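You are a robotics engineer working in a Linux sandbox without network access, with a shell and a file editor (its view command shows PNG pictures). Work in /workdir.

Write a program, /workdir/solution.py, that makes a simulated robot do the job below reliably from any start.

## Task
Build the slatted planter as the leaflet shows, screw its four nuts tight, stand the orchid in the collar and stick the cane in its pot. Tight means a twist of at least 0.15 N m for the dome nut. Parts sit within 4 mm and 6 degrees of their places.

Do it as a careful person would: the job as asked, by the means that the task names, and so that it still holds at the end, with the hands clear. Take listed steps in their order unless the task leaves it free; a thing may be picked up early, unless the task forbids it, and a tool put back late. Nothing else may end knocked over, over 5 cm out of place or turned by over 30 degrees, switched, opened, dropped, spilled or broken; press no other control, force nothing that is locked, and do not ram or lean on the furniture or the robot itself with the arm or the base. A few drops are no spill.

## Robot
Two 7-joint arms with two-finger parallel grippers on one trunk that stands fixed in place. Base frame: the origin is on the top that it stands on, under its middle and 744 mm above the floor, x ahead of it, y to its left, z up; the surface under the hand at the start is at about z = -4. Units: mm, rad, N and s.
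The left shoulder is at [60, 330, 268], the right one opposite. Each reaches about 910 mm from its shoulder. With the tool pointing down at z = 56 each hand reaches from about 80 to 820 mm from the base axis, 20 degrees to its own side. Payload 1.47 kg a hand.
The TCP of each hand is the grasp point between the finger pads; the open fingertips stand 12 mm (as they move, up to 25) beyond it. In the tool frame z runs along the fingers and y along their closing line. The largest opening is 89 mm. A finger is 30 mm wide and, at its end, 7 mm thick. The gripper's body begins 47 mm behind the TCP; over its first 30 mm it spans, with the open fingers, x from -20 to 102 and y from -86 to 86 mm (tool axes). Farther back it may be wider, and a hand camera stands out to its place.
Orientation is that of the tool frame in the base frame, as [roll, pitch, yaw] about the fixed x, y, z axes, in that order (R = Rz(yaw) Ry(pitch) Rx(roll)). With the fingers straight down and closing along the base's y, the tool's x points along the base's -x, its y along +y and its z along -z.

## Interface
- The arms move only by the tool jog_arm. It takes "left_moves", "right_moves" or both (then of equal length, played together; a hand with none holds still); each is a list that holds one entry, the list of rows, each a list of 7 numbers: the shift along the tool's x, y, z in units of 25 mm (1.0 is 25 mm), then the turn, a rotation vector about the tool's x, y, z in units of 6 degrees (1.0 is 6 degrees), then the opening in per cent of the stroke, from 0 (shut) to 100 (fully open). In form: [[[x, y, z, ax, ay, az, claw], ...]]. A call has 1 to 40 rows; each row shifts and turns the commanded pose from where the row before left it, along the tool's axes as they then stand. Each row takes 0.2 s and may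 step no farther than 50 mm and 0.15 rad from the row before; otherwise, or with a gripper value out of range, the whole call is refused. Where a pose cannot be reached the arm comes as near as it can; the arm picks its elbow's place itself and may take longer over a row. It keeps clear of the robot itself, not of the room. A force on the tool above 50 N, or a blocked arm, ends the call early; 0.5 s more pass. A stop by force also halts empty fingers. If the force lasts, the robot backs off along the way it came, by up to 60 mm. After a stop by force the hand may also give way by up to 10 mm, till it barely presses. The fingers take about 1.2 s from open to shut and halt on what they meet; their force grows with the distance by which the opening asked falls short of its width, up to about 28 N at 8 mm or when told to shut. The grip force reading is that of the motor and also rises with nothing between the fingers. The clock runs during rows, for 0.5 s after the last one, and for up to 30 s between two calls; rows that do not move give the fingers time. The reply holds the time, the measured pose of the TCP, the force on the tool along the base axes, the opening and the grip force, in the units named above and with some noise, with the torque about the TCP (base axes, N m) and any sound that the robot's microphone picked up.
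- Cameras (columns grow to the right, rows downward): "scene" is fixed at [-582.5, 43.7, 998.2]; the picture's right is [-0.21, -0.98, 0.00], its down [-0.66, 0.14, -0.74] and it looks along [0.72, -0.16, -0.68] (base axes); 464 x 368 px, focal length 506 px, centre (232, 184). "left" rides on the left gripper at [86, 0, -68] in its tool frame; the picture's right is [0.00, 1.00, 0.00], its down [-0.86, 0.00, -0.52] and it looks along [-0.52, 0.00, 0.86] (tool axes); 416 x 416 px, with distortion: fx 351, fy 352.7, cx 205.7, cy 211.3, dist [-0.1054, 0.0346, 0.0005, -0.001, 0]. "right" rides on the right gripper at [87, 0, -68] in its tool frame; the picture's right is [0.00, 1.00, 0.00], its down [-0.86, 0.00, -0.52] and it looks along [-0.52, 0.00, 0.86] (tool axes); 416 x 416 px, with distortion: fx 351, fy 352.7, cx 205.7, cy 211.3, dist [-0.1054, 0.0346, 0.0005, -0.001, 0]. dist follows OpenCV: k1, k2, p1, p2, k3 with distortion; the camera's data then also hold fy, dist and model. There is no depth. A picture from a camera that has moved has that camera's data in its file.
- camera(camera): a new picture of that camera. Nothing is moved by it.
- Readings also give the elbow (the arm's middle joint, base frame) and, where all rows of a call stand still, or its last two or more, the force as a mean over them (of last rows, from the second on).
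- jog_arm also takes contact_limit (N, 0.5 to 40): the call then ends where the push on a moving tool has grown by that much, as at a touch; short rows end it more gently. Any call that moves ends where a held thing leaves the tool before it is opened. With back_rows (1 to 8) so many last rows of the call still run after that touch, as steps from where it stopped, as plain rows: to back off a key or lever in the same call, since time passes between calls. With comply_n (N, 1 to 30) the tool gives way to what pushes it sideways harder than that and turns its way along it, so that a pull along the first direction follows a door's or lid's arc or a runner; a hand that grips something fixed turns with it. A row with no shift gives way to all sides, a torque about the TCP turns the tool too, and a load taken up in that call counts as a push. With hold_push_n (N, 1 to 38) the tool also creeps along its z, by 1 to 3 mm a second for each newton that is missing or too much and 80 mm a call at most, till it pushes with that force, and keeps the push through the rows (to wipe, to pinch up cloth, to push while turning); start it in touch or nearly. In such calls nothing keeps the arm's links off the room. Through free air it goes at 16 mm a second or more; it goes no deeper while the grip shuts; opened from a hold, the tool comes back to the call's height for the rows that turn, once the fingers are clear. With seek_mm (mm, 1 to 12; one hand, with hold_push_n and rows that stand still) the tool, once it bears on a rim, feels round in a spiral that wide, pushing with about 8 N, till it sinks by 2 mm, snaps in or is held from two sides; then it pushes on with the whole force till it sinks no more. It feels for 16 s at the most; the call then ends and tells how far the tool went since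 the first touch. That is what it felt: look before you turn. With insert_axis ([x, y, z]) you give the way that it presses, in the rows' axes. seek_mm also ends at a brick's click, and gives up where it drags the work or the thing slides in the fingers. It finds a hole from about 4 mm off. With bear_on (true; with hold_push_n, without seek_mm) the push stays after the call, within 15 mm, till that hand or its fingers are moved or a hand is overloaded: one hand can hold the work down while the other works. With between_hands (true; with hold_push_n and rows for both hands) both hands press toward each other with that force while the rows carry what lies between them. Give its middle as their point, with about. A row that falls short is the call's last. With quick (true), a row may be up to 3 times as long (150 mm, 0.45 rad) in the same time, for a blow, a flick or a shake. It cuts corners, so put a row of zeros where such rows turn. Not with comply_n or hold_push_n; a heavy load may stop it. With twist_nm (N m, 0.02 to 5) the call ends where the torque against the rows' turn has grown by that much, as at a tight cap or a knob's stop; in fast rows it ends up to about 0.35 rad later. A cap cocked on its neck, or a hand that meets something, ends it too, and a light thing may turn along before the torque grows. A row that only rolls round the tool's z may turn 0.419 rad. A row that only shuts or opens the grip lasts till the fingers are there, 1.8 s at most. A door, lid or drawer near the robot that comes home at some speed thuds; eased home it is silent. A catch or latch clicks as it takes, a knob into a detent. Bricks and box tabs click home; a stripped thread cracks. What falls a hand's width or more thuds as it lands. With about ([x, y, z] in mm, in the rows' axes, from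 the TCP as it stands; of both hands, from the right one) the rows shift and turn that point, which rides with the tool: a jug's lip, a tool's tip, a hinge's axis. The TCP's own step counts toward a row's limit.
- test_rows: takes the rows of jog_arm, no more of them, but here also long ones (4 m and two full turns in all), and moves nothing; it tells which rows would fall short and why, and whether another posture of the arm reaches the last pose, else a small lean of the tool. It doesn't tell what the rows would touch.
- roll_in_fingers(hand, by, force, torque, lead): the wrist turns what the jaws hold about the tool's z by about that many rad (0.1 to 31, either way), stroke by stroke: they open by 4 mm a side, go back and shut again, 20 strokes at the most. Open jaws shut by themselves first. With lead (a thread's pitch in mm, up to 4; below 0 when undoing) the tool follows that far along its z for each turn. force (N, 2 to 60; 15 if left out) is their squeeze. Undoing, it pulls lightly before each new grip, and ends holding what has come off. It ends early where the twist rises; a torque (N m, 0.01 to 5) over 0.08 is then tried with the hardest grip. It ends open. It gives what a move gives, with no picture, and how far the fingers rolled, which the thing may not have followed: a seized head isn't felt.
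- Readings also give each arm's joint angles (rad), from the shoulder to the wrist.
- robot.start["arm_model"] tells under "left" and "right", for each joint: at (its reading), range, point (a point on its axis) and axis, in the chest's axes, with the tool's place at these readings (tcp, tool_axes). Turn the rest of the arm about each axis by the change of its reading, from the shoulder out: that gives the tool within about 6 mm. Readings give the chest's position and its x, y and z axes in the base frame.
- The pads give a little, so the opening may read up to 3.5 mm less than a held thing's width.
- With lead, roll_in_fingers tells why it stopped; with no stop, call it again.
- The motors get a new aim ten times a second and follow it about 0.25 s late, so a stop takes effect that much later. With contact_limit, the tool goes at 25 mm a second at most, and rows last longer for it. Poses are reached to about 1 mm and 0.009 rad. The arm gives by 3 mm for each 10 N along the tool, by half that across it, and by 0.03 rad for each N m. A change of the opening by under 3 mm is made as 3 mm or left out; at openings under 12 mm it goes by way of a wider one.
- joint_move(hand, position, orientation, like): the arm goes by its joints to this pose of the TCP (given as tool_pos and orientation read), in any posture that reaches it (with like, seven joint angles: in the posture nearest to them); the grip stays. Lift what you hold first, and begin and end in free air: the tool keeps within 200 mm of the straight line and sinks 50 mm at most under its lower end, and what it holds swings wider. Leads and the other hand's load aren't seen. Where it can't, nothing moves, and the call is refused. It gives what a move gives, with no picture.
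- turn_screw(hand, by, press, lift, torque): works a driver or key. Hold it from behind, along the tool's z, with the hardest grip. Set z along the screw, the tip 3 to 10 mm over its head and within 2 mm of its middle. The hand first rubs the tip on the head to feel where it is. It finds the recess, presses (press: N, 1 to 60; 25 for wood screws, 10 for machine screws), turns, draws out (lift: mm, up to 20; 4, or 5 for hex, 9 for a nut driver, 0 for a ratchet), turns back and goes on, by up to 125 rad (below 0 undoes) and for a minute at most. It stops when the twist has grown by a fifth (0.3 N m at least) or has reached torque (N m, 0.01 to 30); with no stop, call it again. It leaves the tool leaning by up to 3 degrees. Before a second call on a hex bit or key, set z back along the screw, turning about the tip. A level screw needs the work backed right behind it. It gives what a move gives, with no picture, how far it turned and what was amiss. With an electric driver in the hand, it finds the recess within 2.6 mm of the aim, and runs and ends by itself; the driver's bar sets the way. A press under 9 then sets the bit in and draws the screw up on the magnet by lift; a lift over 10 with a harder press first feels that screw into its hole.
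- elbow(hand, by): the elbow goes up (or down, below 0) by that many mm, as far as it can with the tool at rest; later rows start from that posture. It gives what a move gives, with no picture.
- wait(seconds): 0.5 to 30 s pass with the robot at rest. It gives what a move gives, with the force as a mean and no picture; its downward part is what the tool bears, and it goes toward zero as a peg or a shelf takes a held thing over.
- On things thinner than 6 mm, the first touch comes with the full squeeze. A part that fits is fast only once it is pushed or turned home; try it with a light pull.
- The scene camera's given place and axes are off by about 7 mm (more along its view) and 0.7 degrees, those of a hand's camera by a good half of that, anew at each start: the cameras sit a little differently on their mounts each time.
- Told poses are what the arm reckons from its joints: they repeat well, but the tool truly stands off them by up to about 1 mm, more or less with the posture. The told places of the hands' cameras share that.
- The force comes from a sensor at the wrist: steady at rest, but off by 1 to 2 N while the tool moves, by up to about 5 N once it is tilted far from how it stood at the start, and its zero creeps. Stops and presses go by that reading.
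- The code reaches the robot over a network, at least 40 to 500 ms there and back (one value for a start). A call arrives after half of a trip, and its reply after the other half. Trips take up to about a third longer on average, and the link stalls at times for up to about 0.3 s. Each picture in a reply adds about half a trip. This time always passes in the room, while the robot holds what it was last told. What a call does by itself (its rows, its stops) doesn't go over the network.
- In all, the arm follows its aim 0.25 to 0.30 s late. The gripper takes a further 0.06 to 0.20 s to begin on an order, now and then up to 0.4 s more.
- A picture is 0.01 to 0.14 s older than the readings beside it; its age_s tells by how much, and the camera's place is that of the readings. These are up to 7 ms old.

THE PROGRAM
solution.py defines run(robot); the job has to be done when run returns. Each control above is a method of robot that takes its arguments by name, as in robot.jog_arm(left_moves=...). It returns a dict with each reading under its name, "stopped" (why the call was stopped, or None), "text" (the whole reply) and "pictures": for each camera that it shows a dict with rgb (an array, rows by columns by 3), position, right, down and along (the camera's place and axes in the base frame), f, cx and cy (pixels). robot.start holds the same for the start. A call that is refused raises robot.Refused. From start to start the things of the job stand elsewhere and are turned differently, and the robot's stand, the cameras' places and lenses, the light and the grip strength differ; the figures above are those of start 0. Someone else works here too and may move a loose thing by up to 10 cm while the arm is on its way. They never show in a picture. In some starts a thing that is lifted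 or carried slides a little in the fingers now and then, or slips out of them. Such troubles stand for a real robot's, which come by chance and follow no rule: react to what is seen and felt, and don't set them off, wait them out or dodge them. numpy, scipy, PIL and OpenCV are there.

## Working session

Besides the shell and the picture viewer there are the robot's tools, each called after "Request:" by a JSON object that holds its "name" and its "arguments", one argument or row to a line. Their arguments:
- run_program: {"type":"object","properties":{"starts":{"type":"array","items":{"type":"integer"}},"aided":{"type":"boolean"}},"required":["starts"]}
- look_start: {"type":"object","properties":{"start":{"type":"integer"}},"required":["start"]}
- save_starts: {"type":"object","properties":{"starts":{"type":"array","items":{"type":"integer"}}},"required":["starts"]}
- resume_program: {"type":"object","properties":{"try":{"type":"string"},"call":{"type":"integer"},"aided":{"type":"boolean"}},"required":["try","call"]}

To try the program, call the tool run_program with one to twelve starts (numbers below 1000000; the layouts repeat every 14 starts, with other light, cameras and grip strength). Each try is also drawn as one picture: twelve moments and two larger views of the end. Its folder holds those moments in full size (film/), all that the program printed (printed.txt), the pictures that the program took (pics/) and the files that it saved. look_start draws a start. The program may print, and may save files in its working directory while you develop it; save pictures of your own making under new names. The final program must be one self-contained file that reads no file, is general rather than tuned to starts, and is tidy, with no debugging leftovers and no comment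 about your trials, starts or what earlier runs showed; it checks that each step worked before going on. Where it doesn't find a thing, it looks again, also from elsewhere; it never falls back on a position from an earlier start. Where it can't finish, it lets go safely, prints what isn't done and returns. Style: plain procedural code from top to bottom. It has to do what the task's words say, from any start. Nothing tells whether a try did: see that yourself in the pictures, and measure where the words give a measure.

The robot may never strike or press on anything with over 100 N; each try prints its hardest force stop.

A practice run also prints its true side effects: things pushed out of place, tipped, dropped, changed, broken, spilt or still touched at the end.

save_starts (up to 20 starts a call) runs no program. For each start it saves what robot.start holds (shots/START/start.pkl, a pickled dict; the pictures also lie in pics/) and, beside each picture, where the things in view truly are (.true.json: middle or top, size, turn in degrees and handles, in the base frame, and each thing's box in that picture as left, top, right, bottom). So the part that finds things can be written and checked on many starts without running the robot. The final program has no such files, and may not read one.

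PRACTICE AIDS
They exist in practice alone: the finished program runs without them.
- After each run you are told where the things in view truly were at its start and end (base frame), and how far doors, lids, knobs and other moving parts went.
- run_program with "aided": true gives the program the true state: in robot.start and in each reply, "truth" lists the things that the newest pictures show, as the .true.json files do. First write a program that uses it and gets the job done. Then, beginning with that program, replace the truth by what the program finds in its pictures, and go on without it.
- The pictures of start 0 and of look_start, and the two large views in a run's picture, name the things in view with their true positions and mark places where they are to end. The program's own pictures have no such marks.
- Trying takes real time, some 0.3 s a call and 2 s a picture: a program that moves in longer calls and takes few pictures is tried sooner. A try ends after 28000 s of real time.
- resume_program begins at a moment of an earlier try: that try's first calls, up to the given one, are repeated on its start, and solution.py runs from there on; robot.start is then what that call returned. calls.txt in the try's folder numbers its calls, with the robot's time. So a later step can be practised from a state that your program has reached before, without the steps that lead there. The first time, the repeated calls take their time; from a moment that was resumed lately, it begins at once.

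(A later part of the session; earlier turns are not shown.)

Request:
{"name": "run_program", "arguments": {
  "starts": [14,15,16,17,18,19,20,21,22,23,24,25],
  "aided": true
}}

```text
start 14: the program ran to its end; ended at 726 s after 314 calls; force stops 0; side effects: none; picture: runs/015_start14/film.png
truly, at the start (base frame, mm): planter frame middle [486.0, -164.0, 49.0], turned -51.0 degrees; dark slat middle [375.0, -366.0, 3.0], turned -36.0 degrees; dark slat middle [383.0, -76.0, 3.0], turned 54.0 degrees; pale slat middle [526.0, -286.0, 3.0], turned 45.0 degrees; pale slat middle [575.0, -302.0, 3.0], turned 49.0 degrees; dark slat middle [410.0, 71.0, 3.0], turned -43.0 degrees; dark slat middle [206.0, 164.0, 3.0], turned -126.0 degrees; pale slat middle [553.0, -468.0, 3.0], turned 48.0 degrees; pale slat middle [617.0, -526.0, 3.0], turned 36.0 degrees; dark slat middle [264.0, -76.0, 3.0], turned 30.0 degrees; dark slat middle [101.0, -62.0, 3.0], turned 38.0 degrees; potted orchid middle [793.0, -323.0, 99.0], turned -6.0 degrees; orchid cane middle [755.0, -454.0, 65.0], turned -53.0 degrees; dome nut middle [204.0, -236.0, 5.0], turned 156.0 degrees; dome nut middle [126.0, 172.0, 5.0], turned -82.0 degrees; dome nut middle [349.0, 70.0, 5.0], turned -63.0 degrees
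truly, at the end (base frame, mm): planter frame middle [486.0, -162.0, 49.0], turned -52.0 degrees; dark slat middle [451.0, -119.0, 29.0], turned 38.0 degrees; dark slat middle [451.0, -118.0, 85.0], turned -142.0 degrees; pale slat middle [441.0, -197.0, 71.0], turned 128.0 degrees; pale slat middle [530.0, -128.0, 71.0], turned -52.0 degrees; dark slat middle [520.0, -206.0, 57.0], turned -142.0 degrees; dark slat middle [521.0, -206.0, 29.0], turned -142.0 degrees; pale slat middle [442.0, -197.0, 43.0], turned -52.0 degrees; pale slat middle [530.0, -128.0, 43.0], turned -52.0 degrees; dark slat middle [451.0, -118.0, 57.0], turned 38.0 degrees; dark slat middle [521.0, -207.0, 85.0], turned -142.0 degrees; potted orchid middle [480.0, -155.0, 125.0], turned -50.0 degrees; orchid cane middle [487.0, -162.0, 151.0], turned 20.0 degrees; dome nut middle [204.0, -236.0, 5.0], turned 156.0 degrees; dome nut middle [126.0, 172.0, 5.0], turned -82.0 degrees; dome nut middle [349.0, 70.0, 5.0], turned -63.0 degrees

start 15: the program ran to its end; ended at 531 s after 263 calls; force stops 0; side effects: slat is still touched; picture: runs/015_start15/film.png
truly, at the start (base frame, mm): planter frame middle [314.0, -157.0, 45.0], turned -119.0 degrees; dark slat middle [97.0, -132.0, -1.0], turned -144.0 degrees; dark slat middle [129.0, -2.0, -1.0], turned -45.0 degrees; pale slat middle [231.0, -279.0, -1.0], turned -4.0 degrees; pale slat middle [313.0, -338.0, -1.0], turned 164.0 degrees; dark slat middle [302.0, 144.0, -1.0], turned -41.0 degrees; dark slat middle [445.0, 304.0, -1.0], turned -74.0 degrees; pale slat middle [380.0, -582.0, -1.0], turned 9.0 degrees; pale slat middle [219.0, -430.0, -1.0], turned -6.0 degrees; dark slat middle [534.0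, 129.0, -1.0], turned -131.0 degrees; dark slat middle [277.0, 233.0, -1.0], turned 170.0 degrees; potted orchid middle [387.0, -462.0, 95.0], turned 167.0 degrees; orchid cane middle [163.0, -530.0, 61.0], turned -65.0 degrees; dome nut middle [354.0, -20.0, 1.0], turned 7.0 degrees; dome nut middle [191.0, 329.0, 1.0], turned -88.0 degrees; dome nut middle [161.0, 217.0, 1.0], turned 11.0 degrees
truly, at the end (base frame, mm): planter frame middle [314.0, -156.0, 45.0], turned -120.0 degrees; dark slat middle [97.0, -132.0, -1.0], turned -144.0 degrees; dark slat middle [129.0, -2.0, -1.0], turned -45.0 degrees; pale slat middle [362.0, -184.0, 67.0], turned -120.0 degrees; pale slat middle [362.0, -184.0, 39.0], turned 60.0 degrees; dark slat middle [342.0, -107.0, 53.0], turned 150.0 degrees; dark slat middle [285.0, -204.0, 25.0], turned -29.0 degrees; pale slat middle [265.0, -128.0, 39.0], turned 61.0 degrees; pale slat middle [414.0, -601.0, 365.0], turned 18.0 degrees; dark slat middle [342.0, -107.0, 25.0], turned 150.0 degrees; dark slat middle [285.0, -204.0, 53.0], turned -29.0 degrees; potted orchid middle [387.0, -462.0, 95.0], turned 167.0 degrees; orchid cane middle [163.0, -530.0, 61.0], turned -65.0 degrees; dome nut middle [354.0, -20.0, 1.0], turned 7.0 degrees; dome nut middle [191.0, 329.0, 1.0], turned -88.0 degrees; dome nut middle [161.0, 217.0, 1.0], turned 11.0 degrees

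start 16: the program ran to its end; ended at 814 s after 410 calls; force stops 0; side effects: none; picture: runs/015_start16/film.png
truly, at the start (base frame, mm): planter frame middle [242.0, -114.0, 46.0], turned 106.0 degrees; dark slat middle [328.0, 54.0, 1.0], turned 1.0 degrees; pale slat middle [314.0, -291.0, 1.0], turned 32.0 degrees; pale slat middle [428.0, -63.0, 1.0], turned 104.0 degrees; dark slat middle [323.0, 113.0, 1.0], turned -178.0 degrees; dark slat middle [326.0, 165.0, 1.0], turned 0.0 degrees; pale slat middle [338.0, -386.0, 1.0], turned -178.0 degrees; pale slat middle [561.0, -436.0, 1.0], turned -10.0 degrees; dark slat middle [253.0, 221.0, 1.0], turned 18.0 degrees; dark slat middle [528.0, 168.0, 1.0], turned 176.0 degrees; potted orchid middle [467.0, -325.0, 97.0], turned -90.0 degrees; orchid cane middle [345.0, -537.0, 63.0], turned -111.0 degrees; dome nut middle [366.0, 11.0, 3.0], turned -110.0 degrees; dome nut middle [547.0, 121.0, 3.0], turned 101.0 degrees; dome nut middle [370.0, -132.0, 3.0], turned -40.0 degrees; dome nut middle [259.0, 309.0, 3.0], turned 146.0 degrees
truly, at the end (base frame, mm): planter frame middle [242.0, -115.0, 46.0], turned 106.0 degrees; dark slat middle [258.0, -168.0, 83.0], turned -165.0 degrees; dark slat middle [228.0, -60.0, 83.0], turned -164.0 degrees; pale slat middle [188.0, -130.0, 41.0], turned 106.0 degrees; pale slat middle [296.0, -99.0, 41.0], turned 106.0 degrees; dark slat middle [257.0, -168.0, 55.0], turned -164.0 degrees; dark slat middle [228.0, -61.0, 55.0], turned 16.0 degrees; pale slat middle [189.0, -130.0, 69.0], turned 106.0 degrees; pale slat middle [296.0, -99.0, 69.0], turned 106.0 degrees; dark slat middle [257.0, -169.0, 27.0], turned 15.0 degrees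; dark slat middle [227.0, -60.0, 27.0], turned -164.0 degrees; potted orchid middle [245.0, -123.0, 123.0], turned 106.0 degrees; orchid cane middle [345.0, -541.0, 63.0], turned -104.0 degrees; dome nut middle [366.0, 11.0, 3.0], turned -110.0 degrees; dome nut middle [547.0, 121.0, 3.0], turned 101.0 degrees; dome nut middle [370.0, -132.0, 3.0], turned -40.0 degrees

start 17: the program ran to its end; ended at 862 s after 355 calls; force stops 0; side effects: none; picture: runs/015_start17/film.png
truly, at the start (base frame, mm): planter frame middle [478.0, 143.0, 52.0], turned 175.0 degrees; dark slat middle [261.0, 347.0, 6.0], turned 131.0 degrees; dark slat middle [290.0, 214.0, 6.0], turned 133.0 degrees; pale slat middle [258.0, 138.0, 6.0], turned -8.0 degrees; pale slat middle [420.0, -35.0, 6.0], turned -14.0 degrees; dark slat middle [288.0, 498.0, 6.0], turned -81.0 degrees; dark slat middle [488.0, 433.0, 6.0], turned 168.0 degrees; pale slat middle [262.0, 90.0, 6.0], turned 161.0 degrees; pale slat middle [232.0, -108.0, 6.0], turned -11.0 degrees; dark slat middle [597.0, 320.0, 6.0], turned -106.0 degrees; dark slat middle [342.0, 685.0, 6.0], turned -26.0 degrees; potted orchid middle [529.0, -214.0, 102.0], turned 62.0 degrees; orchid cane middle [392.0, -232.0, 68.0], turned -89.0 degrees; dome nut middle [672.0, 443.0, 8.0], turned 96.0 degrees; dome nut middle [493.0, 318.0, 8.0], turned -171.0 degrees; dome nut middle [567.0, 504.0, 8.0], turned -83.0 degrees
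truly, at the end (base frame, mm): planter frame middle [478.0, 143.0, 52.0], turned 176.0 degrees; dark slat middle [422.0, 147.0, 88.0], turned 85.0 degrees; dark slat middle [534.0, 139.0, 60.0], turned 86.0 degrees; pale slat middle [473.0, 87.0, 74.0], turned -5.0 degrees; pale slat middle [482.0, 199.0, 46.0], turned -4.0 degrees; dark slat middle [534.0, 138.0, 88.0], turned -94.0 degrees; dark slat middle [422.0, 147.0, 32.0], turned 85.0 degrees; pale slat middle [482.0, 198.0, 74.0], turned -4.0 degrees; pale slat middle [473.0, 87.0, 46.0], turned 175.0 degrees; dark slat middle [422.0, 147.0, 60.0], turned 85.0 degrees; dark slat middle [533.0, 138.0, 32.0], turned -94.0 degrees; potted orchid middle [468.0, 144.0, 128.0], turned -5.0 degrees; orchid cane middle [477.0, 143.0, 154.0], turned -33.0 degrees; dome nut middle [493.0, 318.0, 8.0], turned -171.0 degrees; dome nut middle [567.0, 504.0, 8.0], turned -83.0 degrees; dome nut middle [489.0, 252.0, 8.0], turned -106.0 degrees

start 18: the program ran to its end; ended at 668 s after 342 calls; force stops 0; side effects: none; picture: runs/015_start18/film.png
truly, at the start (base frame, mm): planter frame middle [544.0, -59.0, 46.0], turned 115.0 degrees; dark slat middle [335.0, -119.0, 1.0], turned 162.0 degrees; dark slat middle [481.0, 124.0, 1.0], turned 136.0 degrees; pale slat middle [739.0, 230.0, 1.0], turned 102.0 degrees; pale slat middle [670.0, -7.0, 1.0], turned 100.0 degrees; dark slat middle [250.0, 87.0, 1.0], turned 98.0 degrees; dark slat middle [218.0, 245.0, 1.0], turned -118.0 degrees; pale slat middle [634.0, 171.0, 1.0], turned -79.0 degrees; pale slat middle [813.0, -10.0, 1.0], turned -105.0 degrees; dark slat middle [111.0, -90.0, 1.0], turned 110.0 degrees; dark slat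 middle [189.0, -9.0, 1.0], turned 88.0 degrees; potted orchid middle [844.0, 320.0, 97.0], turned 41.0 degrees; orchid cane middle [874.0, 201.0, 63.0], turned 27.0 degrees; dome nut middle [190.0, 139.0, 3.0], turned 0.0 degrees; dome nut middle [528.0, 241.0, 3.0], turned 164.0 degrees; dome nut middle [373.0, 136.0, 3.0], turned 54.0 degrees
truly, at the end (base frame, mm): planter frame middle [544.0, -57.0, 46.0], turned 116.0 degrees; dark slat middle [520.0, -6.0, 27.0], turned -154.0 degrees; dark slat middle [568.0, -106.0, 27.0], turned 26.0 degrees; pale slat middle [594.0, -32.0, 69.0], turned -64.0 degrees; pale slat middle [594.0, -32.0, 41.0], turned 116.0 degrees; dark slat middle [568.0, -107.0, 55.0], turned -155.0 degrees; dark slat middle [520.0, -6.0, 83.0], turned -154.0 degrees; pale slat middle [493.0, -81.0, 41.0], turned -64.0 degrees; pale slat middle [494.0, -80.0, 69.0], turned -64.0 degrees; dark slat middle [111.0, -90.0, 1.0], turned 110.0 degrees; dark slat middle [520.0, -6.0, 55.0], turned -154.0 degrees; potted orchid middle [844.0, 320.0, 97.0], turned 41.0 degrees; orchid cane middle [874.0, 201.0, 63.0], turned 27.0 degrees; dome nut middle [190.0, 139.0, 3.0], turned 0.0 degrees; dome nut middle [528.0, 241.0, 3.0], turned 164.0 degrees; dome nut middle [373.0, 136.0, 3.0], turned 54.0 degrees

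start 19: the program ran to its end; ended at 752 s after 363 calls; force stops 0; side effects: none; picture: runs/015_start19/film.png
truly, at the start (base frame, mm): planter frame middle [427.0, -111.0, 51.0], turned 91.0 degrees; dark slat middle [406.0, 241.0, 5.0], turned -91.0 degrees; dark slat middle [563.0, -101.0, 5.0], turned -84.0 degrees; pale slat middle [298.0, -317.0, 5.0], turned 136.0 degrees; pale slat middle [674.0, -448.0, 5.0], turned -8.0 degrees; dark slat middle [261.0, 346.0, 5.0], turned -162.0 degrees; dark slat middle [527.0, 261.0, 5.0], turned -106.0 degrees; pale slat middle [168.0, -459.0, 5.0], turned -112.0 degrees; pale slat middle [395.0, -402.0, 5.0], turned 0.0 degrees; dark slat middle [342.0, 75.0, 5.0], turned 116.0 degrees; dark slat middle [175.0, 195.0, 5.0], turned -114.0 degrees; potted orchid middle [468.0, -286.0, 101.0], turned 102.0 degrees; orchid cane middle [432.0, -537.0, 67.0], turned -57.0 degrees; dome nut middle [259.0, -208.0, 7.0], turned 37.0 degrees; dome nut middle [231.0, -160.0, 7.0], turned -42.0 degrees; dome nut middle [462.0, 131.0, 7.0], turned -14.0 degrees
truly, at the end (base frame, mm): planter frame middle [427.0, -112.0, 51.0], turned 92.0 degrees; dark slat middle [425.0, -56.0, 31.0], turned -178.0 degrees; dark slat middle [429.0, -168.0, 87.0], turned -178.0 degrees; pale slat middle [483.0, -110.0, 73.0], turned 92.0 degrees; pale slat middle [483.0, -110.0, 45.0], turned 92.0 degrees; dark slat middle [429.0, -167.0, 59.0], turned 1.0 degrees; dark slat middle [426.0, -55.0, 59.0], turned -179.0 degrees; pale slat middle [371.0, -113.0, 73.0], turned -88.0 degrees; pale slat middle [371.0, -113.0, 45.0], turned 91.0 degrees; dark slat middle [429.0, -168.0, 31.0], turned 2.0 degrees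; dark slat middle [425.0, -56.0, 87.0], turned -178.0 degrees; potted orchid middle [427.0, -103.0, 127.0], turned -88.0 degrees; orchid cane middle [425.0, -112.0, 153.0], turned -85.0 degrees; dome nut middle [259.0, -208.0, 7.0], turned 37.0 degrees; dome nut middle [231.0, -160.0, 7.0], turned -42.0 degrees; dome nut middle [462.0, 131.0, 7.0], turned -14.0 degrees

start 20: the program ran to its end; ended at 288 s after 129 calls; force stops 0; side effects: none; picture: runs/015_start20/film.png
truly, at the start (base frame, mm): planter frame middle [259.0, -313.0, 43.0], turned -94.0 degrees; dark slat middle [577.0, -39.0, -3.0], turned -144.0 degrees; dark slat middle [136.0, -98.0, -3.0], turned -64.0 degrees; pale slat middle [383.0, -394.0, -3.0], turned -110.0 degrees; pale slat middle [264.0, -479.0, -3.0], turned -8.0 degrees; dark slat middle [462.0, 82.0, -3.0], turned 167.0 degrees; dark slat middle [208.0, 25.0, -3.0], turned -55.0 degrees; pale slat middle [-3.0, -608.0, -3.0], turned -84.0 degrees; pale slat middle [59.0, -480.0, -3.0], turned 19.0 degrees; dark slat middle [273.0, -189.0, -3.0], turned -22.0 degrees; dark slat middle [321.0, 192.0, -3.0], turned -39.0 degrees; potted orchid middle [307.0, -631.0, 93.0], turned -5.0 degrees; orchid cane middle [183.0, -640.0, 59.0], turned -103.0 degrees; dome nut middle [427.0, -207.0, -1.0], turned 20.0 degrees; dome nut middle [384.0, -58.0, -1.0], turned -42.0 degrees; dome nut middle [447.0, -100.0, -1.0], turned 18.0 degrees
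truly, at the end (base frame, mm): planter frame middle [259.0, -313.0, 43.0], turned -94.0 degrees; dark slat middle [577.0, -39.0, -3.0], turned -144.0 degrees; dark slat middle [136.0, -98.0, -3.0], turned -64.0 degrees; pale slat middle [383.0, -394.0, -3.0], turned -110.0 degrees; pale slat middle [264.0, -479.0, -3.0], turned -8.0 degrees; dark slat middle [520.0, 159.0, -3.0], turned 135.0 degrees; dark slat middle [208.0, 25.0, -3.0], turned -55.0 degrees; pale slat middle [-3.0, -608.0, -3.0], turned -84.0 degrees; pale slat middle [59.0, -480.0, -3.0], turned 19.0 degrees; dark slat middle [273.0, -189.0, -3.0], turned -22.0 degrees; dark slat middle [321.0, 192.0, -3.0], turned -39.0 degrees; potted orchid middle [307.0, -631.0, 93.0], turned -5.0 degrees; orchid cane middle [183.0, -640.0, 59.0], turned -103.0 degrees; dome nut middle [116.0, -191.0, -1.0], turned 94.0 degrees; dome nut middle [427.0, -207.0, -1.0], turned 20.0 degrees; dome nut middle [384.0, -58.0, -1.0], turned -42.0 degrees

start 21: the program ran to its end; ended at 600 s after 260 calls; force stops 0; side effects: slat is still touched; picture: runs/015_start21/film.png
truly, at the start (base frame, mm): planter frame middle [332.0, -203.0, 52.0], turned 0.0 degrees; dark slat middle [205.0, -6.0, 6.0], turned -27.0 degrees; dark slat middle [291.0, 50.0, 6.0], turned -2.0 degrees; pale slat middle [192.0, -142.0, 6.0], turned 83.0 degrees; pale slat middle [243.0, -302.0, 6.0], turned -6.0 degrees; dark slat middle [314.0, 325.0, 6.0], turned 174.0 degrees; dark slat middle [426.0, -86.0, 6.0], turned -23.0 degrees; pale slat middle [222.0, -340.0, 6.0], turned -5.0 degrees; pale slat middle [218.0, -428.0, 6.0], turned -24.0 degrees; dark slat middle [519.0, 168.0, 6.0], turned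 -34.0 degrees; dark slat middle [204.0, 285.0, 6.0], turned 159.0 degrees; potted orchid middle [446.0, -465.0, 102.0], turned 55.0 degrees; orchid cane middle [189.0, -514.0, 68.0], turned -114.0 degrees; dome nut middle [276.0, 129.0, 8.0], turned 44.0 degrees; dome nut middle [464.0, 258.0, 8.0], turned -163.0 degrees; dome nut middle [611.0, 85.0, 8.0], turned 83.0 degrees
truly, at the end (base frame, mm): planter frame middle [332.0, -203.0, 52.0], turned 0.0 degrees; dark slat middle [276.0, -203.0, 60.0], turned -90.0 degrees; dark slat middle [276.0, -203.0, 32.0], turned -90.0 degrees; pale slat middle [332.0, -260.0, 46.0], turned 180.0 degrees; pale slat middle [228.0, -409.0, 179.0], turned -41.0 degrees; dark slat middle [388.0, -203.0, 60.0], turned -90.0 degrees; dark slat middle [426.0, -86.0, 6.0], turned -23.0 degrees; pale slat middle [332.0, -259.0, 74.0], turned 0.0 degrees; pale slat middle [332.0, -147.0, 46.0], turned 0.0 degrees; dark slat middle [388.0, -204.0, 32.0], turned 90.0 degrees; dark slat middle [204.0, 285.0, 6.0], turned 159.0 degrees; potted orchid middle [446.0, -465.0, 102.0], turned 55.0 degrees; orchid cane middle [189.0, -514.0, 68.0], turned -114.0 degrees; dome nut middle [276.0, 129.0, 8.0], turned 44.0 degrees; dome nut middle [464.0, 258.0, 8.0], turned -163.0 degrees; dome nut middle [611.0, 85.0, 8.0], turned 83.0 degrees

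start 22: the program ran to its end; ended at 403 s after 215 calls; force stops 0; side effects: slat is still touched; picture: runs/015_start22/film.png
truly, at the start (base frame, mm): planter frame middle [467.0, -45.0, 48.0], turned 158.0 degrees; dark slat middle [190.0, 140.0, 3.0], turned -35.0 degrees; dark slat middle [372.0, 144.0, 3.0], turned -103.0 degrees; pale slat middle [247.0, -138.0, 3.0], turned -178.0 degrees; pale slat middle [475.0, -253.0, 3.0], turned 36.0 degrees; dark slat middle [236.0, -22.0, 3.0], turned -76.0 degrees; dark slat middle [256.0, 383.0, 3.0], turned 112.0 degrees; pale slat middle [343.0, -514.0, 3.0], turned 13.0 degrees; dark slat middle [557.0, 282.0, 3.0], turned 95.0 degrees; dark slat middle [449.0, 368.0, 3.0], turned -178.0 degrees; potted orchid middle [526.0, -403.0, 99.0], turned -166.0 degrees; orchid cane middle [324.0, -397.0, 65.0], turned -84.0 degrees; dome nut middle [309.0, 38.0, 5.0], turned 85.0 degrees; dome nut middle [325.0, -51.0, 5.0], turned 53.0 degrees; dome nut middle [337.0, 422.0, 5.0], turned -101.0 degrees; dome nut middle [543.0, 161.0, 5.0], turned -35.0 degrees
truly, at the end (base frame, mm): planter frame middle [469.0, -45.0, 48.0], turned 157.0 degrees; dark slat middle [418.0, -23.0, 57.0], turned -113.0 degrees; dark slat middle [417.0, -23.0, 29.0], turned -113.0 degrees; pale slat middle [491.0, 6.0, 71.0], turned 158.0 degrees; pale slat middle [491.0, 6.0, 43.0], turned -23.0 degrees; dark slat middle [521.0, -67.0, 29.0], turned -113.0 degrees; dark slat middle [256.0, 383.0, 3.0], turned 112.0 degrees; pale slat middle [448.0, -97.0, 43.0], turned -23.0 degrees; pale slat middle [206.0, -321.0, 157.0], turned -55.0 degrees; dark slat middle [557.0, 282.0, 3.0], turned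 95.0 degrees; dark slat middle [521.0, -67.0, 57.0], turned 68.0 degrees; potted orchid middle [526.0, -403.0, 99.0], turned -166.0 degrees; orchid cane middle [324.0, -397.0, 65.0], turned -84.0 degrees; dome nut middle [309.0, 38.0, 5.0], turned 85.0 degrees; dome nut middle [325.0, -51.0, 5.0], turned 53.0 degrees; dome nut middle [337.0, 422.0, 5.0], turned -101.0 degrees

start 23: the program ran to its end; ended at 802 s after 394 calls; force stops 0; side effects: none; picture: runs/015_start23/film.png
truly, at the start (base frame, mm): planter frame middle [415.0, -94.0, 45.0], turned 177.0 degrees; dark slat middle [192.0, -51.0, 0.0], turned 128.0 degrees; dark slat middle [293.0, 99.0, 0.0], turned 4.0 degrees; pale slat middle [205.0, -183.0, 0.0], turned 11.0 degrees; pale slat middle [571.0, -332.0, 0.0], turned -27.0 degrees; dark slat middle [282.0, 51.0, 0.0], turned -180.0 degrees; dark slat middle [375.0, 188.0, 0.0], turned 14.0 degrees; pale slat middle [285.0, -353.0, 0.0], turned 24.0 degrees; pale slat middle [299.0, -252.0, 0.0], turned -167.0 degrees; dark slat middle [199.0, 165.0, 0.0], turned 22.0 degrees; dark slat middle [240.0, 271.0, 0.0], turned -25.0 degrees; potted orchid middle [504.0, -479.0, 96.0], turned -126.0 degrees; orchid cane middle [259.0, -454.0, 62.0], turned -93.0 degrees; dome nut middle [397.0, 63.0, 2.0], turned 86.0 degrees; dome nut middle [124.0, 256.0, 2.0], turned 0.0 degrees; dome nut middle [276.0, 361.0, 2.0], turned -15.0 degrees
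truly, at the end (base frame, mm): planter frame middle [417.0, -93.0, 45.0], turned 177.0 degrees; dark slat middle [473.0, -95.0, 26.0], turned 87.0 degrees; dark slat middle [361.0, -90.0, 81.0], turned 87.0 degrees; pale slat middle [414.0, -149.0, 39.0], turned 177.0 degrees; pale slat middle [414.0, -149.0, 67.0], turned 177.0 degrees; dark slat middle [361.0, -91.0, 53.0], turned 87.0 degrees; dark slat middle [473.0, -96.0, 53.0], turned 87.0 degrees; pale slat middle [419.0, -37.0, 67.0], turned -2.0 degrees; pale slat middle [420.0, -37.0, 39.0], turned 178.0 degrees; dark slat middle [361.0, -90.0, 26.0], turned 88.0 degrees; dark slat middle [473.0, -95.0, 81.0], turned 88.0 degrees; potted orchid middle [409.0, -96.0, 122.0], turned 18.0 degrees; orchid cane middle [416.0, -93.0, 148.0], turned -83.0 degrees; dome nut middle [397.0, 63.0, 2.0], turned 86.0 degrees; dome nut middle [124.0, 256.0, 2.0], turned 0.0 degrees; dome nut middle [276.0, 361.0, 2.0], turned -15.0 degrees

start 24: the program ran to its end; ended at 1091 s after 456 calls; force stops 0; side effects: none; picture: runs/015_start24/film.png
truly, at the start (base frame, mm): planter frame middle [328.0, -191.0, 47.0], turned 176.0 degrees; dark slat middle [346.0, -52.0, 1.0], turned -5.0 degrees; dark slat middle [485.0, -183.0, 1.0], turned 90.0 degrees; pale slat middle [310.0, -301.0, 1.0], turned -3.0 degrees; pale slat middle [350.0, -369.0, 1.0], turned 177.0 degrees; dark slat middle [383.0, 85.0, 1.0], turned -13.0 degrees; dark slat middle [479.0, 244.0, 1.0], turned -83.0 degrees; pale slat middle [313.0, -625.0, 1.0], turned 3.0 degrees; pale slat middle [180.0, -371.0, 1.0], turned 64.0 degrees; dark slat middle [213.0, 99.0, 1.0], turned -133.0 degrees; dark slat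 middle [279.0, 265.0, 1.0], turned -171.0 degrees; potted orchid middle [471.0, -550.0, 97.0], turned -88.0 degrees; orchid cane middle [336.0, -519.0, 63.0], turned -98.0 degrees; dome nut middle [452.0, -297.0, 3.0], turned -87.0 degrees; dome nut middle [485.0, -73.0, 3.0], turned 164.0 degrees; dome nut middle [589.0, 61.0, 3.0], turned -122.0 degrees
truly, at the end (base frame, mm): planter frame middle [327.0, -191.0, 47.0], turned 176.0 degrees; dark slat middle [272.0, -187.0, 55.0], turned -94.0 degrees; dark slat middle [384.0, -195.0, 55.0], turned 86.0 degrees; pale slat middle [332.0, -135.0, 41.0], turned -4.0 degrees; pale slat middle [331.0, -134.0, 69.0], turned 176.0 degrees; dark slat middle [271.0, -187.0, 27.0], turned -94.0 degrees; dark slat middle [383.0, -194.0, 27.0], turned -94.0 degrees; pale slat middle [323.0, -246.0, 41.0], turned -4.0 degrees; pale slat middle [180.0, -371.0, 1.0], turned 64.0 degrees; dark slat middle [213.0, 99.0, 1.0], turned -133.0 degrees; dark slat middle [279.0, 265.0, 1.0], turned -171.0 degrees; potted orchid middle [470.0, -564.0, 97.0], turned -86.0 degrees; orchid cane middle [336.0, -519.0, 63.0], turned -98.0 degrees; dome nut middle [452.0, -297.0, 3.0], turned -87.0 degrees; dome nut middle [485.0, -73.0, 3.0], turned 164.0 degrees; dome nut middle [589.0, 61.0, 3.0], turned -122.0 degrees

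start 25: the program ran to its end; ended at 502 s after 257 calls; force stops 0; side effects: slat is still touched; picture: runs/015_start25/film.png
truly, at the start (base frame, mm): planter frame middle [378.0, -192.0, 52.0], turned -98.0 degrees; dark slat middle [229.0, -169.0, 6.0], turned 91.0 degrees; dark slat middle [328.0, 15.0, 6.0], turned 2.0 degrees; pale slat middle [317.0, -320.0, 6.0], turned 6.0 degrees; pale slat middle [344.0, -615.0, 6.0], turned 23.0 degrees; dark slat middle [363.0, -62.0, 6.0], turned -23.0 degrees; dark slat middle [315.0, 87.0, 6.0], turned -7.0 degrees; pale slat middle [313.0, -389.0, 6.0], turned -1.0 degrees; pale slat middle [184.0, -428.0, 6.0], turned -2.0 degrees; dark slat middle [310.0, 134.0, 6.0], turned 0.0 degrees; dark slat middle [148.0, 96.0, 6.0], turned -140.0 degrees; potted orchid middle [571.0, -575.0, 102.0], turned 167.0 degrees; orchid cane middle [414.0, -521.0, 68.0], turned -100.0 degrees; dome nut middle [486.0, 43.0, 8.0], turned -162.0 degrees; dome nut middle [491.0, -283.0, 8.0], turned 140.0 degrees; dome nut middle [511.0, -18.0, 8.0], turned -177.0 degrees
truly, at the end (base frame, mm): planter frame middle [379.0, -193.0, 52.0], turned -98.0 degrees; dark slat middle [372.0, -248.0, 32.0], turned 173.0 degrees; dark slat middle [386.0, -137.0, 32.0], turned 173.0 degrees; pale slat middle [435.0, -201.0, 74.0], turned -98.0 degrees; pale slat middle [434.0, -199.0, 46.0], turned 82.0 degrees; dark slat middle [363.0, -62.0, 6.0], turned -23.0 degrees; dark slat middle [371.0, -248.0, 60.0], turned 172.0 degrees; pale slat middle [323.0, -185.0, 46.0], turned 82.0 degrees; pale slat middle [479.0, -477.0, 286.0], turned 48.0 degrees; dark slat middle [310.0, 134.0, 6.0], turned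 0.0 degrees; dark slat middle [387.0, -137.0, 60.0], turned 172.0 degrees; potted orchid middle [571.0, -575.0, 102.0], turned 167.0 degrees; orchid cane middle [414.0, -521.0, 68.0], turned -100.0 degrees; dome nut middle [486.0, 43.0, 8.0], turned -162.0 degrees; dome nut middle [491.0, -283.0, 8.0], turned 140.0 degrees; dome nut middle [511.0, -18.0, 8.0], turned -177.0 degrees
```

```bash
cd /workdir; cat > dev/tr.sh <<'E'
for d in /workdir/runs/$1_start*; do echo "== $d"; grep -E '^STEP|Trouble|CRASH|Error|REFUSED|Not done|^END|sound' $d/printed.txt | awk '/^STEP/{s=$2" c"$(NF-2);next}{print "  ["s"] "$0}' | cut -c1-${2:-230}; done
E
bash dev/tr.sh 015
```

```text
== /workdir/runs/015_start14
  [16 c293] END real 1036s calls 314
== /workdir/runs/015_start15
  [8 c216]   REFUSED joint_move {'hand': 'right', 'position': array([ 405.88, -659.86,  569.96]), 'orientation': array([-1.6 ,  0.39, -1.84]), 'like': array([ 0.02, -0.8 , -0.58,  2.29,  1.09,  0.15,  0.47])} it found no way there
  [8 c216] Trouble with a slat of layer 4: it found no way there; nothing moved
  [8 c245]   REFUSED joint_move {'hand': 'right', 'position': array([ 497.39, -374.81,  416.53]), 'orientation': array([-1.85,  0.07, -1.47]), 'like': array([ 0.59, -0.82, -0.38,  2.66,  1.26, -0.28,  0.18])} it found no way there
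  [8 c245] Trouble with a slat of layer 4: it found no way there; nothing moved
  [8 c245]   REFUSED joint_move {'hand': 'right', 'position': array([ 610.15, -311.21,  526.65]), 'orientation': array([-1.76,  0.2 , -1.46]), 'like': array([ 0.7 , -0.38, -0.4 ,  2.16,  1.24, -0.21,  0.43])} it found no way there
  [8 c245] Trouble with a slat of layer 4: it found no way there; nothing moved
  [8 c245]   REFUSED joint_move {'hand': 'right', 'position': array([ 610.11, -110.18,  496.67]), 'orientation': array([-1.92, -0.17, -0.92]), 'like': array([ 0.76, -0.23, -0.3 ,  2.07,  0.93,  0.11,  0.37])} it found no way there
  [8 c245] Trouble with a slat of layer 4: it found no way there; nothing moved
  [8 c245]   REFUSED joint_move {'hand': 'right', 'position': array([ 610.11, -110.18,  496.67]), 'orientation': array([-1.92, -0.17, -0.92]), 'like': array([ 0.76, -0.23, -0.3 ,  2.07,  0.93,  0.11,  0.37])} it found no way there
  [8 c245] Trouble with clearing the hands: it found no way there; nothing moved
  [8 c245] Not done: a slat of layer 4, a slat of layer 5, a slat of layer 5, the orchid, the cane
  [8 c245] END real 741s calls 258
== /workdir/runs/015_start16
  [16 c278] Trouble with the cane: stopped in row 6 (right hand): the held thing left the tool; the commanded pose is now the measured one
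  [16 c311] Trouble with the cane: the cane could not be fetched
  [16 c351] Trouble with the cane: the cane could not be fetched
  [16 c391] Trouble with the cane: the cane could not be fetched
  [16 c391] Not done: the cane
  [16 c391] END real 1098s calls 410
== /workdir/runs/015_start17
  [2 c81] Trouble with a slat of layer 1: the fingers did not close on the slat
  [16 c328] END real 1128s calls 355
== /workdir/runs/015_start18
  [10 c248]   REFUSED joint_move {'hand': 'left', 'position': array([ 115.98, -108.18,  107.31]), 'orientation': array([ 3.14,  0.26, -1.2 ]), 'like': array([ 1.1 ,  0.27,  0.34,  2.05, -0.03,  1.09,  0.25])} it found no way there
  [10 c248] Trouble with a slat of layer 5: it found no way there; nothing moved
  [10 c248]   REFUSED joint_move {'hand': 'right', 'position': array([146.34, 216.63, 363.22]), 'orientation': array([ 3.14, -0.21,  2.09]), 'like': array([ 1.2 ,  0.13,  0.17,  1.54,  0.12,  1.31, -0.75])} it found no way there; 
  [10 c276]   REFUSED joint_move {'hand': 'left', 'position': array([ 118.98, -111.18,  107.31]), 'orientation': array([-3.14,  0.26, -1.2 ]), 'like': array([ 1.01,  0.29,  0.43,  2.04, -0.07,  1.09,  0.27])} it found no way there
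  [10 c276] Trouble with a slat of layer 5: it found no way there; nothing moved
  [10 c276]   REFUSED joint_move {'hand': 'right', 'position': array([149.34, 213.63, 363.22]), 'orientation': array([-3.14, -0.21,  2.09]), 'like': array([ 1.17,  0.13,  0.19,  1.55,  0.12,  1.31, -0.75])} it found no way there; 
  [10 c303]   REFUSED joint_move {'hand': 'left', 'position': array([ 118.98, -111.18,  107.31]), 'orientation': array([-3.14,  0.26, -1.2 ]), 'like': array([ 1.01,  0.29,  0.43,  2.04, -0.07,  1.09,  0.27])} it found no way there
  [10 c303] Trouble with a slat of layer 5: it found no way there; nothing moved
  [10 c303]   REFUSED joint_move {'hand': 'right', 'position': array([149.34, 213.63, 363.22]), 'orientation': array([-3.14, -0.21,  2.09]), 'like': array([ 1.17,  0.13,  0.19,  1.55,  0.12,  1.31, -0.75])} it found no way there; 
  [10 c330]   REFUSED joint_move {'hand': 'left', 'position': array([ 118.98, -111.18,  107.31]), 'orientation': array([-3.14,  0.26, -1.2 ]), 'like': array([ 1.01,  0.29,  0.43,  2.04, -0.07,  1.09,  0.27])} it found no way there
  [10 c330] Trouble with a slat of layer 5: it found no way there; nothing moved
  [10 c330] Not done: a slat of layer 5, the orchid, the cane
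  [10 c330] END real 897s calls 335
== /workdir/runs/015_start19
  [8 c211]   REFUSED joint_move {'hand': 'right', 'position': array([369.8 , -90.94, 280.  ]), 'orientation': array([-3.14, -0.52, -1.55]), 'like': array([ 0.7 ,  0.01,  0.17,  1.89, -0.34,  1.65,  2.47])} it found no way there; n
  [8 c211] Trouble with a slat of layer 4: it found no way there; nothing moved
  [16 c340] END real 1023s calls 362
== /workdir/runs/015_start20
  [1 c62]   REFUSED joint_move {'hand': 'left', 'position': array([ 271.04, -258.1 ,  151.24]), 'orientation': array([-3.14,  0.  ,  3.08]), 'like': array([ 1.12,  0.6 ,  0.14,  1.44, -0.09,  1.11, -1.93])} it found no way there; 
  [1 c62] Trouble with a slat of layer 1: it found no way there; nothing moved
  [1 c62] Trouble with a slat of layer 1: the left arm has no clear way
  [1 c62]   REFUSED joint_move {'hand': 'left', 'position': array([-158.57, -267.63,  360.04]), 'orientation': array([-3.14, -0.21, -2.09]), 'like': array([ 2.56,  0.64, -1.11,  1.13,  0.67,  1.48, -0.49])} it found no way there; 
  [1 c62] Trouble with a slat of layer 1: the left arm has no clear way
  [1 c62] Trouble with a slat of layer 1: the left arm has no clear way
  [1 c62] Trouble with clearing the hands: the left arm has no clear way
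  [1 c62] Not done: a slat of layer 1, a slat of layer 1, a slat of layer 2, a slat of layer 2, a slat of layer 3, a slat of layer 3, a slat of layer 4, a slat of layer 4, a slat of layer 5, a slat of layer 5, the orchid, the cane
  [1 c62] END real 493s calls 127
== /workdir/runs/015_start21
  [8 c200]   REFUSED joint_move {'hand': 'left', 'position': array([ 232.05, -302.06,  112.44]), 'orientation': array([-3.14,  0.  , -0.1 ]), 'like': array([ 0.86,  0.88,  0.72,  1.26, -0.58,  1.2 ,  1.49])} it found no way there;
  [8 c200] Trouble with a slat of layer 4: it found no way there; nothing moved
  [8 c242]   REFUSED joint_move {'hand': 'right', 'position': array([ 499.94, -255.63,  351.22]), 'orientation': array([-2.14, -0.67, -0.82]), 'like': array([ 0.72, -0.67, -0.32,  2.68,  1.31, -0.17, -0.63])} it found no way there
  [8 c242] Trouble with a slat of layer 4: it found no way there; nothing moved
  [8 c242]   REFUSED joint_move {'hand': 'right', 'position': array([ 575.04, -193.1 ,  356.18]), 'orientation': array([-2.09, -0.38, -1.08]), 'like': array([ 0.87, -0.27, -0.35,  2.38,  1.3 , -0.28, -0.11])} it found no way there
  [8 c242] Trouble with a slat of layer 4: it found no way there; nothing moved
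  [8 c242]   REFUSED joint_move {'hand': 'right', 'position': array([ 575.04, -193.1 ,  356.18]), 'orientation': array([-2.09, -0.38, -1.08]), 'like': array([ 0.87, -0.27, -0.35,  2.38,  1.3 , -0.28, -0.11])} it found no way there
  [8 c242] Trouble with a slat of layer 4: it found no way there; nothing moved
  [8 c242]   REFUSED joint_move {'hand': 'right', 'position': array([ 575.04, -193.1 ,  356.18]), 'orientation': array([-2.09, -0.38, -1.08]), 'like': array([ 0.87, -0.27, -0.35,  2.38,  1.3 , -0.28, -0.11])} it found no way there
  [8 c242] Trouble with clearing the hands: it found no way there; nothing moved
  [8 c242] Not done: a slat of layer 4, a slat of layer 5, a slat of layer 5, the orchid, the cane
  [8 c242] END real 734s calls 255
== /workdir/runs/015_start22
  [8 c197]   REFUSED joint_move {'hand': 'right', 'position': array([ 547.5 , -196.32,  314.82]), 'orientation': array([-2.55,  0.87, -2.01]), 'like': array([ 0.72, -0.33, -0.26,  2.47,  1.39, -0.1 ,  1.27])} it found no way there
  [8 c197] Trouble with a slat of layer 4: it found no way there; nothing moved
  [8 c197]   REFUSED joint_move {'hand': 'right', 'position': array([565.69, -22.93, 326.72]), 'orientation': array([-2.25,  0.57, -1.38]), 'like': array([ 0.95, -0.03, -0.24,  2.18,  1.37, -0.1 ,  0.95])} it found no way there; n
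  [8 c197] Trouble with a slat of layer 4: it found no way there; nothing moved
  [8 c197]   REFUSED joint_move {'hand': 'right', 'position': array([565.69, -22.93, 326.72]), 'orientation': array([-2.25,  0.57, -1.38]), 'like': array([ 0.95, -0.03, -0.24,  2.18,  1.37, -0.1 ,  0.95])} it found no way there; n
  [8 c197] Trouble with a slat of layer 4: it found no way there; nothing moved
  [8 c197]   REFUSED joint_move {'hand': 'right', 'position': array([565.69, -22.93, 326.72]), 'orientation': array([-2.25,  0.57, -1.38]), 'like': array([ 0.95, -0.03, -0.24,  2.18,  1.37, -0.1 ,  0.95])} it found no way there; n
  [8 c197] Trouble with a slat of layer 4: it found no way there; nothing moved
  [8 c197]   REFUSED joint_move {'hand': 'right', 'position': array([565.69, -22.93, 326.72]), 'orientation': array([-2.25,  0.57, -1.38]), 'like': array([ 0.95, -0.03, -0.24,  2.18,  1.37, -0.1 ,  0.95])} it found no way there; n
  [8 c197] Trouble with clearing the hands: it found no way there; nothing moved
  [8 c197] Not done: a slat of layer 4, a slat of layer 5, a slat of layer 5, the orchid, the cane
  [8 c197] END real 598s calls 210
== /workdir/runs/015_start23
  [1 c58] Trouble with a slat of layer 1: stopped in row 10 (right hand): the force on the tool changed by as much as was asked; the commanded pose now lies on the row's line, as far along as the tool got
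  [1 c58]   REFUSED joint_move {'hand': 'right', 'position': array([162.05, 160.9 , 294.27]), 'orientation': array([-3.14,  0.21, -2.09]), 'like': array([ 1.65, -0.08, -0.25,  1.99, -0.11,  1.03, -2.74])} it found no way there; no
  [15 c314] Trouble with the orchid: stopped in row 12 (right hand): the force on the tool changed by as much as was asked; the commanded pose now lies on the row's line, as far along as the tool got
  [15 c314]   REFUSED joint_move {'hand': 'right', 'position': array([162.05, 160.9 , 294.27]), 'orientation': array([-3.14,  0.21, -2.09]), 'like': array([ 1.65, -0.08, -0.25,  1.99, -0.11,  1.03, -2.74])} it found no way there; 
  [16 c370] END real 1141s calls 392
== /workdir/runs/015_start24
  [8 c216] Trouble with a slat of layer 4: the arm fell short
  [8 c216]   REFUSED joint_move {'hand': 'right', 'position': array([135.37, 142.66, 363.62]), 'orientation': array([ 3.14, -0.21,  2.62]), 'like': array([ 1.34, -0.05, -0.02,  1.73,  0.2 ,  1.4 , -1.33])} it found no way there; n
  [8 c216]   REFUSED joint_move {'hand': 'left', 'position': array([ 135.37, -136.66,  363.62]), 'orientation': array([-3.14, -0.21, -2.62]), 'like': array([ 1.37, -0.07, -0.06,  1.76,  0.2 ,  1.4 , -1.33])} it found no way there;
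  [8 c216]   REFUSED joint_move {'hand': 'right', 'position': array([132.37, 142.66, 363.62]), 'orientation': array([-3.14, -0.21,  2.62]), 'like': array([ 1.34, -0.05, -0.02,  1.74,  0.2 ,  1.4 , -1.33])} it found no way there; n
  [8 c276] Trouble with a slat of layer 4: the arm fell short
  [8 c276]   REFUSED joint_move {'hand': 'left', 'position': array([ 135.37, -136.66,  363.62]), 'orientation': array([-3.14, -0.21, -2.62]), 'like': array([ 1.37, -0.07, -0.06,  1.76,  0.2 ,  1.4 , -1.33])} it found no way there;
  [8 c276]   REFUSED joint_move {'hand': 'right', 'position': array([132.37, 142.66, 363.62]), 'orientation': array([-3.14, -0.21,  2.62]), 'like': array([ 1.34, -0.05, -0.02,  1.74,  0.2 ,  1.4 , -1.33])} it found no way there; n
  [8 c276]   REFUSED joint_move {'hand': 'right', 'position': array([132.37, 142.66, 363.62]), 'orientation': array([-3.14, -0.21,  2.62]), 'like': array([ 1.34, -0.05, -0.02,  1.74,  0.2 ,  1.4 , -1.33])} it found no way there; n
  [8 c330] Trouble with a slat of layer 4: the arm fell short
  [8 c330]   REFUSED joint_move {'hand': 'left', 'position': array([ 135.37, -136.66,  363.62]), 'orientation': array([-3.14, -0.21, -2.62]), 'like': array([ 1.37, -0.07, -0.06,  1.76,  0.2 ,  1.4 , -1.33])} it found no way there;
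  [8 c330]   REFUSED joint_move {'hand': 'right', 'position': array([135.37, 145.66, 363.62]), 'orientation': array([-3.14, -0.21,  2.62]), 'like': array([ 1.31, -0.04,  0.  ,  1.72,  0.2 ,  1.4 , -1.33])} it found no way there; n
  [8 c436] Trouble with a slat of layer 4: the arm fell short
  [8 c436] Not done: a slat of layer 4, a slat of layer 5, a slat of layer 5, the orchid, the cane
  [8 c436] END real 1236s calls 448
== /workdir/runs/015_start25
  [4 c122] Trouble with a slat of layer 2: stopped in row 9 (right hand): the force on the tool changed by as much as was asked; the commanded pose now lies on the row's line, as far along as the tool got
  [8 c239]   REFUSED joint_move {'hand': 'right', 'position': array([ 501.55, -340.2 ,  322.98]), 'orientation': array([-2.09, -0.36, -1.14]), 'like': array([ 0.53, -0.66, -0.36,  2.71,  1.3 , -0.12, -0.33])} it found no way there
  [8 c239] Trouble with a slat of layer 4: it found no way there; nothing moved
  [8 c239]   REFUSED joint_move {'hand': 'right', 'position': array([ 621.83, -213.05,  420.92]), 'orientation': array([-1.96, -0.  , -1.2 ]), 'like': array([ 0.72, -0.24, -0.36,  2.19,  1.3 , -0.03,  0.19])} it found no way there
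  [8 c239] Trouble with a slat of layer 4: it found no way there; nothing moved
  [8 c239]   REFUSED joint_move {'hand': 'right', 'position': array([606.4 , -56.92, 407.44]), 'orientation': array([-2.11, -0.26, -0.68]), 'like': array([ 0.77, -0.1 , -0.28,  2.07,  0.98,  0.25,  0.16])} it found no way there; n
  [8 c239] Trouble with a slat of layer 4: it found no way there; nothing moved
  [8 c239]   REFUSED joint_move {'hand': 'right', 'position': array([606.4 , -56.92, 407.44]), 'orientation': array([-2.11, -0.26, -0.68]), 'like': array([ 0.77, -0.1 , -0.28,  2.07,  0.98,  0.25,  0.16])} it found no way there; n
  [8 c239] Trouble with a slat of layer 4: it found no way there; nothing moved
  [8 c239]   REFUSED joint_move {'hand': 'right', 'position': array([606.4 , -56.92, 407.44]), 'orientation': array([-2.11, -0.26, -0.68]), 'like': array([ 0.77, -0.1 , -0.28,  2.07,  0.98,  0.25,  0.16])} it found no way there; n
  [8 c239] Trouble with clearing the hands: it found no way there; nothing moved
  [8 c239] Not done: a slat of layer 4, a slat of layer 5, a slat of layer 5, the orchid, the cane
  [8 c239] END real 689s calls 252
```

```bash
cd /workdir; head -c 600 runs/015_start19/calls.txt; for s in 19 22 20; do echo == $s; grep -v 'err' runs/015_start$s/printed.txt | grep -B7 -m1 REFUSED | sed -E 's/F \[.*\] q7/q7/' | cut -c1-250; done
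```

```text
1 1.4 s jog_arm
2 3.2 s jog_arm
3 4.3 s joint_move
4 4.5 s camera
5 6.7 s joint_move
6 6.9 s camera
7 9.1 s joint_move
8 9.3 s camera
9 11.5 s joint_move
10 11.7 s camera
11 13.9 s joint_move
12 14.1 s camera
13 16.3 s joint_move
14 16.5 s camera
15 22.6 s joint_move
16 22.9 s camera
17 25.1 s joint_move
18 25.3 s camera
19 27.4 s joint_move
20 27.6 s camera
21 29.8 s joint_move
22 30.0 s camera
23 32.2 s joint_move
24 32.4 s camera
25 34.5 s joint_move
26 34.8 s camera
27 49.0 s joint_move
28 53.2 s joint_move
29 53.5 s camera
30 57.5 s joint_move
31 57.7 s camera
32 63.6 s joint_move
33 63.8== 19
  #216 pic
  fit slat (168.4 -459.2 -2.1 h68.3 t0.0) d[ 0.67 -2.31 -0.09  0.    0.   -0.69] share 1.00 [0.1s]
  #217 465s jog_a r [ 143.2 -518.6  104.2] q7 -2.662 w 32.0 0.1 q    
  #218 466s jog_a r [ 154.  -493.2   56.6] q7 -2.698 w 32.0 0.1 q    
  #219 469s jog_a r [ 160.6 -478.6   30.3] q7 -2.747 w 32.0 0.1 q  {'contact_limit': 5}  
  #220 470s jog_a r [ 160.6 -478.7   30.4] q7 -2.747 w 18.0 28.1 q    
  #221 472s jog_a r [ 160.1 -479.2   74.9] q7 -2.616 w 18.0 27.3 q    
  REFUSED joint_move {'hand': 'right', 'position': array([369.8 , -90.94, 280.  ]), 'orientation': array([-3.14, -0.52, -1.55]), 'like': array([ 0.7 ,  0.01,  0.17,  1.89, -0.34,  1.65,  2.47])} it found no way there; nothing moved
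== 22
  fit slat (206.0 -320.3 -4.0 h125.0 t0.0) d[ 2.38 -2.96  0.41  0.    0.02 -0.96] share 1.00 [0.2s]
  #205 393s jog_a r [ 210.3 -331.5  109.1] q7 1.62 w 31.9 0.0 q    
  #206 394s jog_a r [ 211.1 -328.3   54.2] q7 1.592 w 31.9 0.1 q    
  #207 397s jog_a r [ 210.9 -328.1   24.3] q7 1.456 w 31.9 0.0 q  {'contact_limit': 5}  
  #208 398s jog_a r [ 210.9 -328.1   24.3] q7 1.454 w 18.0 21.0 q    
  #209 400s jog_a r [ 211.4 -327.9   69.1] q7 1.604 w 18.0 20.8 q    
  #210 402s joint r [ 210.9 -328.1  179.1] q7 1.597 w 18.0 20.9 q [ 0.88 -0.68 -0.52  2.7   2.78 -1.07  1.6 ]   
  REFUSED joint_move {'hand': 'right', 'position': array([ 547.5 , -196.32,  314.82]), 'orientation': array([-2.55,  0.87, -2.01]), 'like': array([ 0.72, -0.33, -0.26,  2.47,  1.39, -0.1 ,  1.27])} it found no way there; nothing moved
== 20
  fit slat (461.8 81.9 -9.9 h166.9 t0.0) d[ 1.38 -0.61 -0.87  0.    0.   -1.07] share 1.00 [0.2s]
  #68 156s jog_a l [454.9  83.5 104.5] q7 0.358 w 32.0 0.0 q    
  #69 158s jog_a l [453.9  84.4  48.3] q7 0.346 w 32.0 0.0 q    
  #70 161s jog_a l [453.6  84.4  18.5] q7 0.349 w 32.0 0.0 q  {'contact_limit': 5}  
  #71 163s jog_a l [453.1  83.6  18.6] q7 0.353 w 18.0 27.8 q    
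  #72 165s jog_a l [453.   83.6  63.4] q7 0.347 w 18.0 27.7 q    
  #73 167s joint l [ 404.4 -105.3  155.7] q7 -0.789 w 18.0 28.2 q [ 0.84  0.35  0.07  1.8  -0.03  1.   -0.79]   
  REFUSED joint_move {'hand': 'left', 'position': array([ 271.04, -258.1 ,  151.24]), 'orientation': array([-3.14,  0.  ,  3.08]), 'like': array([ 1.12,  0.6 ,  0.14,  1.44, -0.09,  1.11, -1.93])} it found no way there; nothing moved
```

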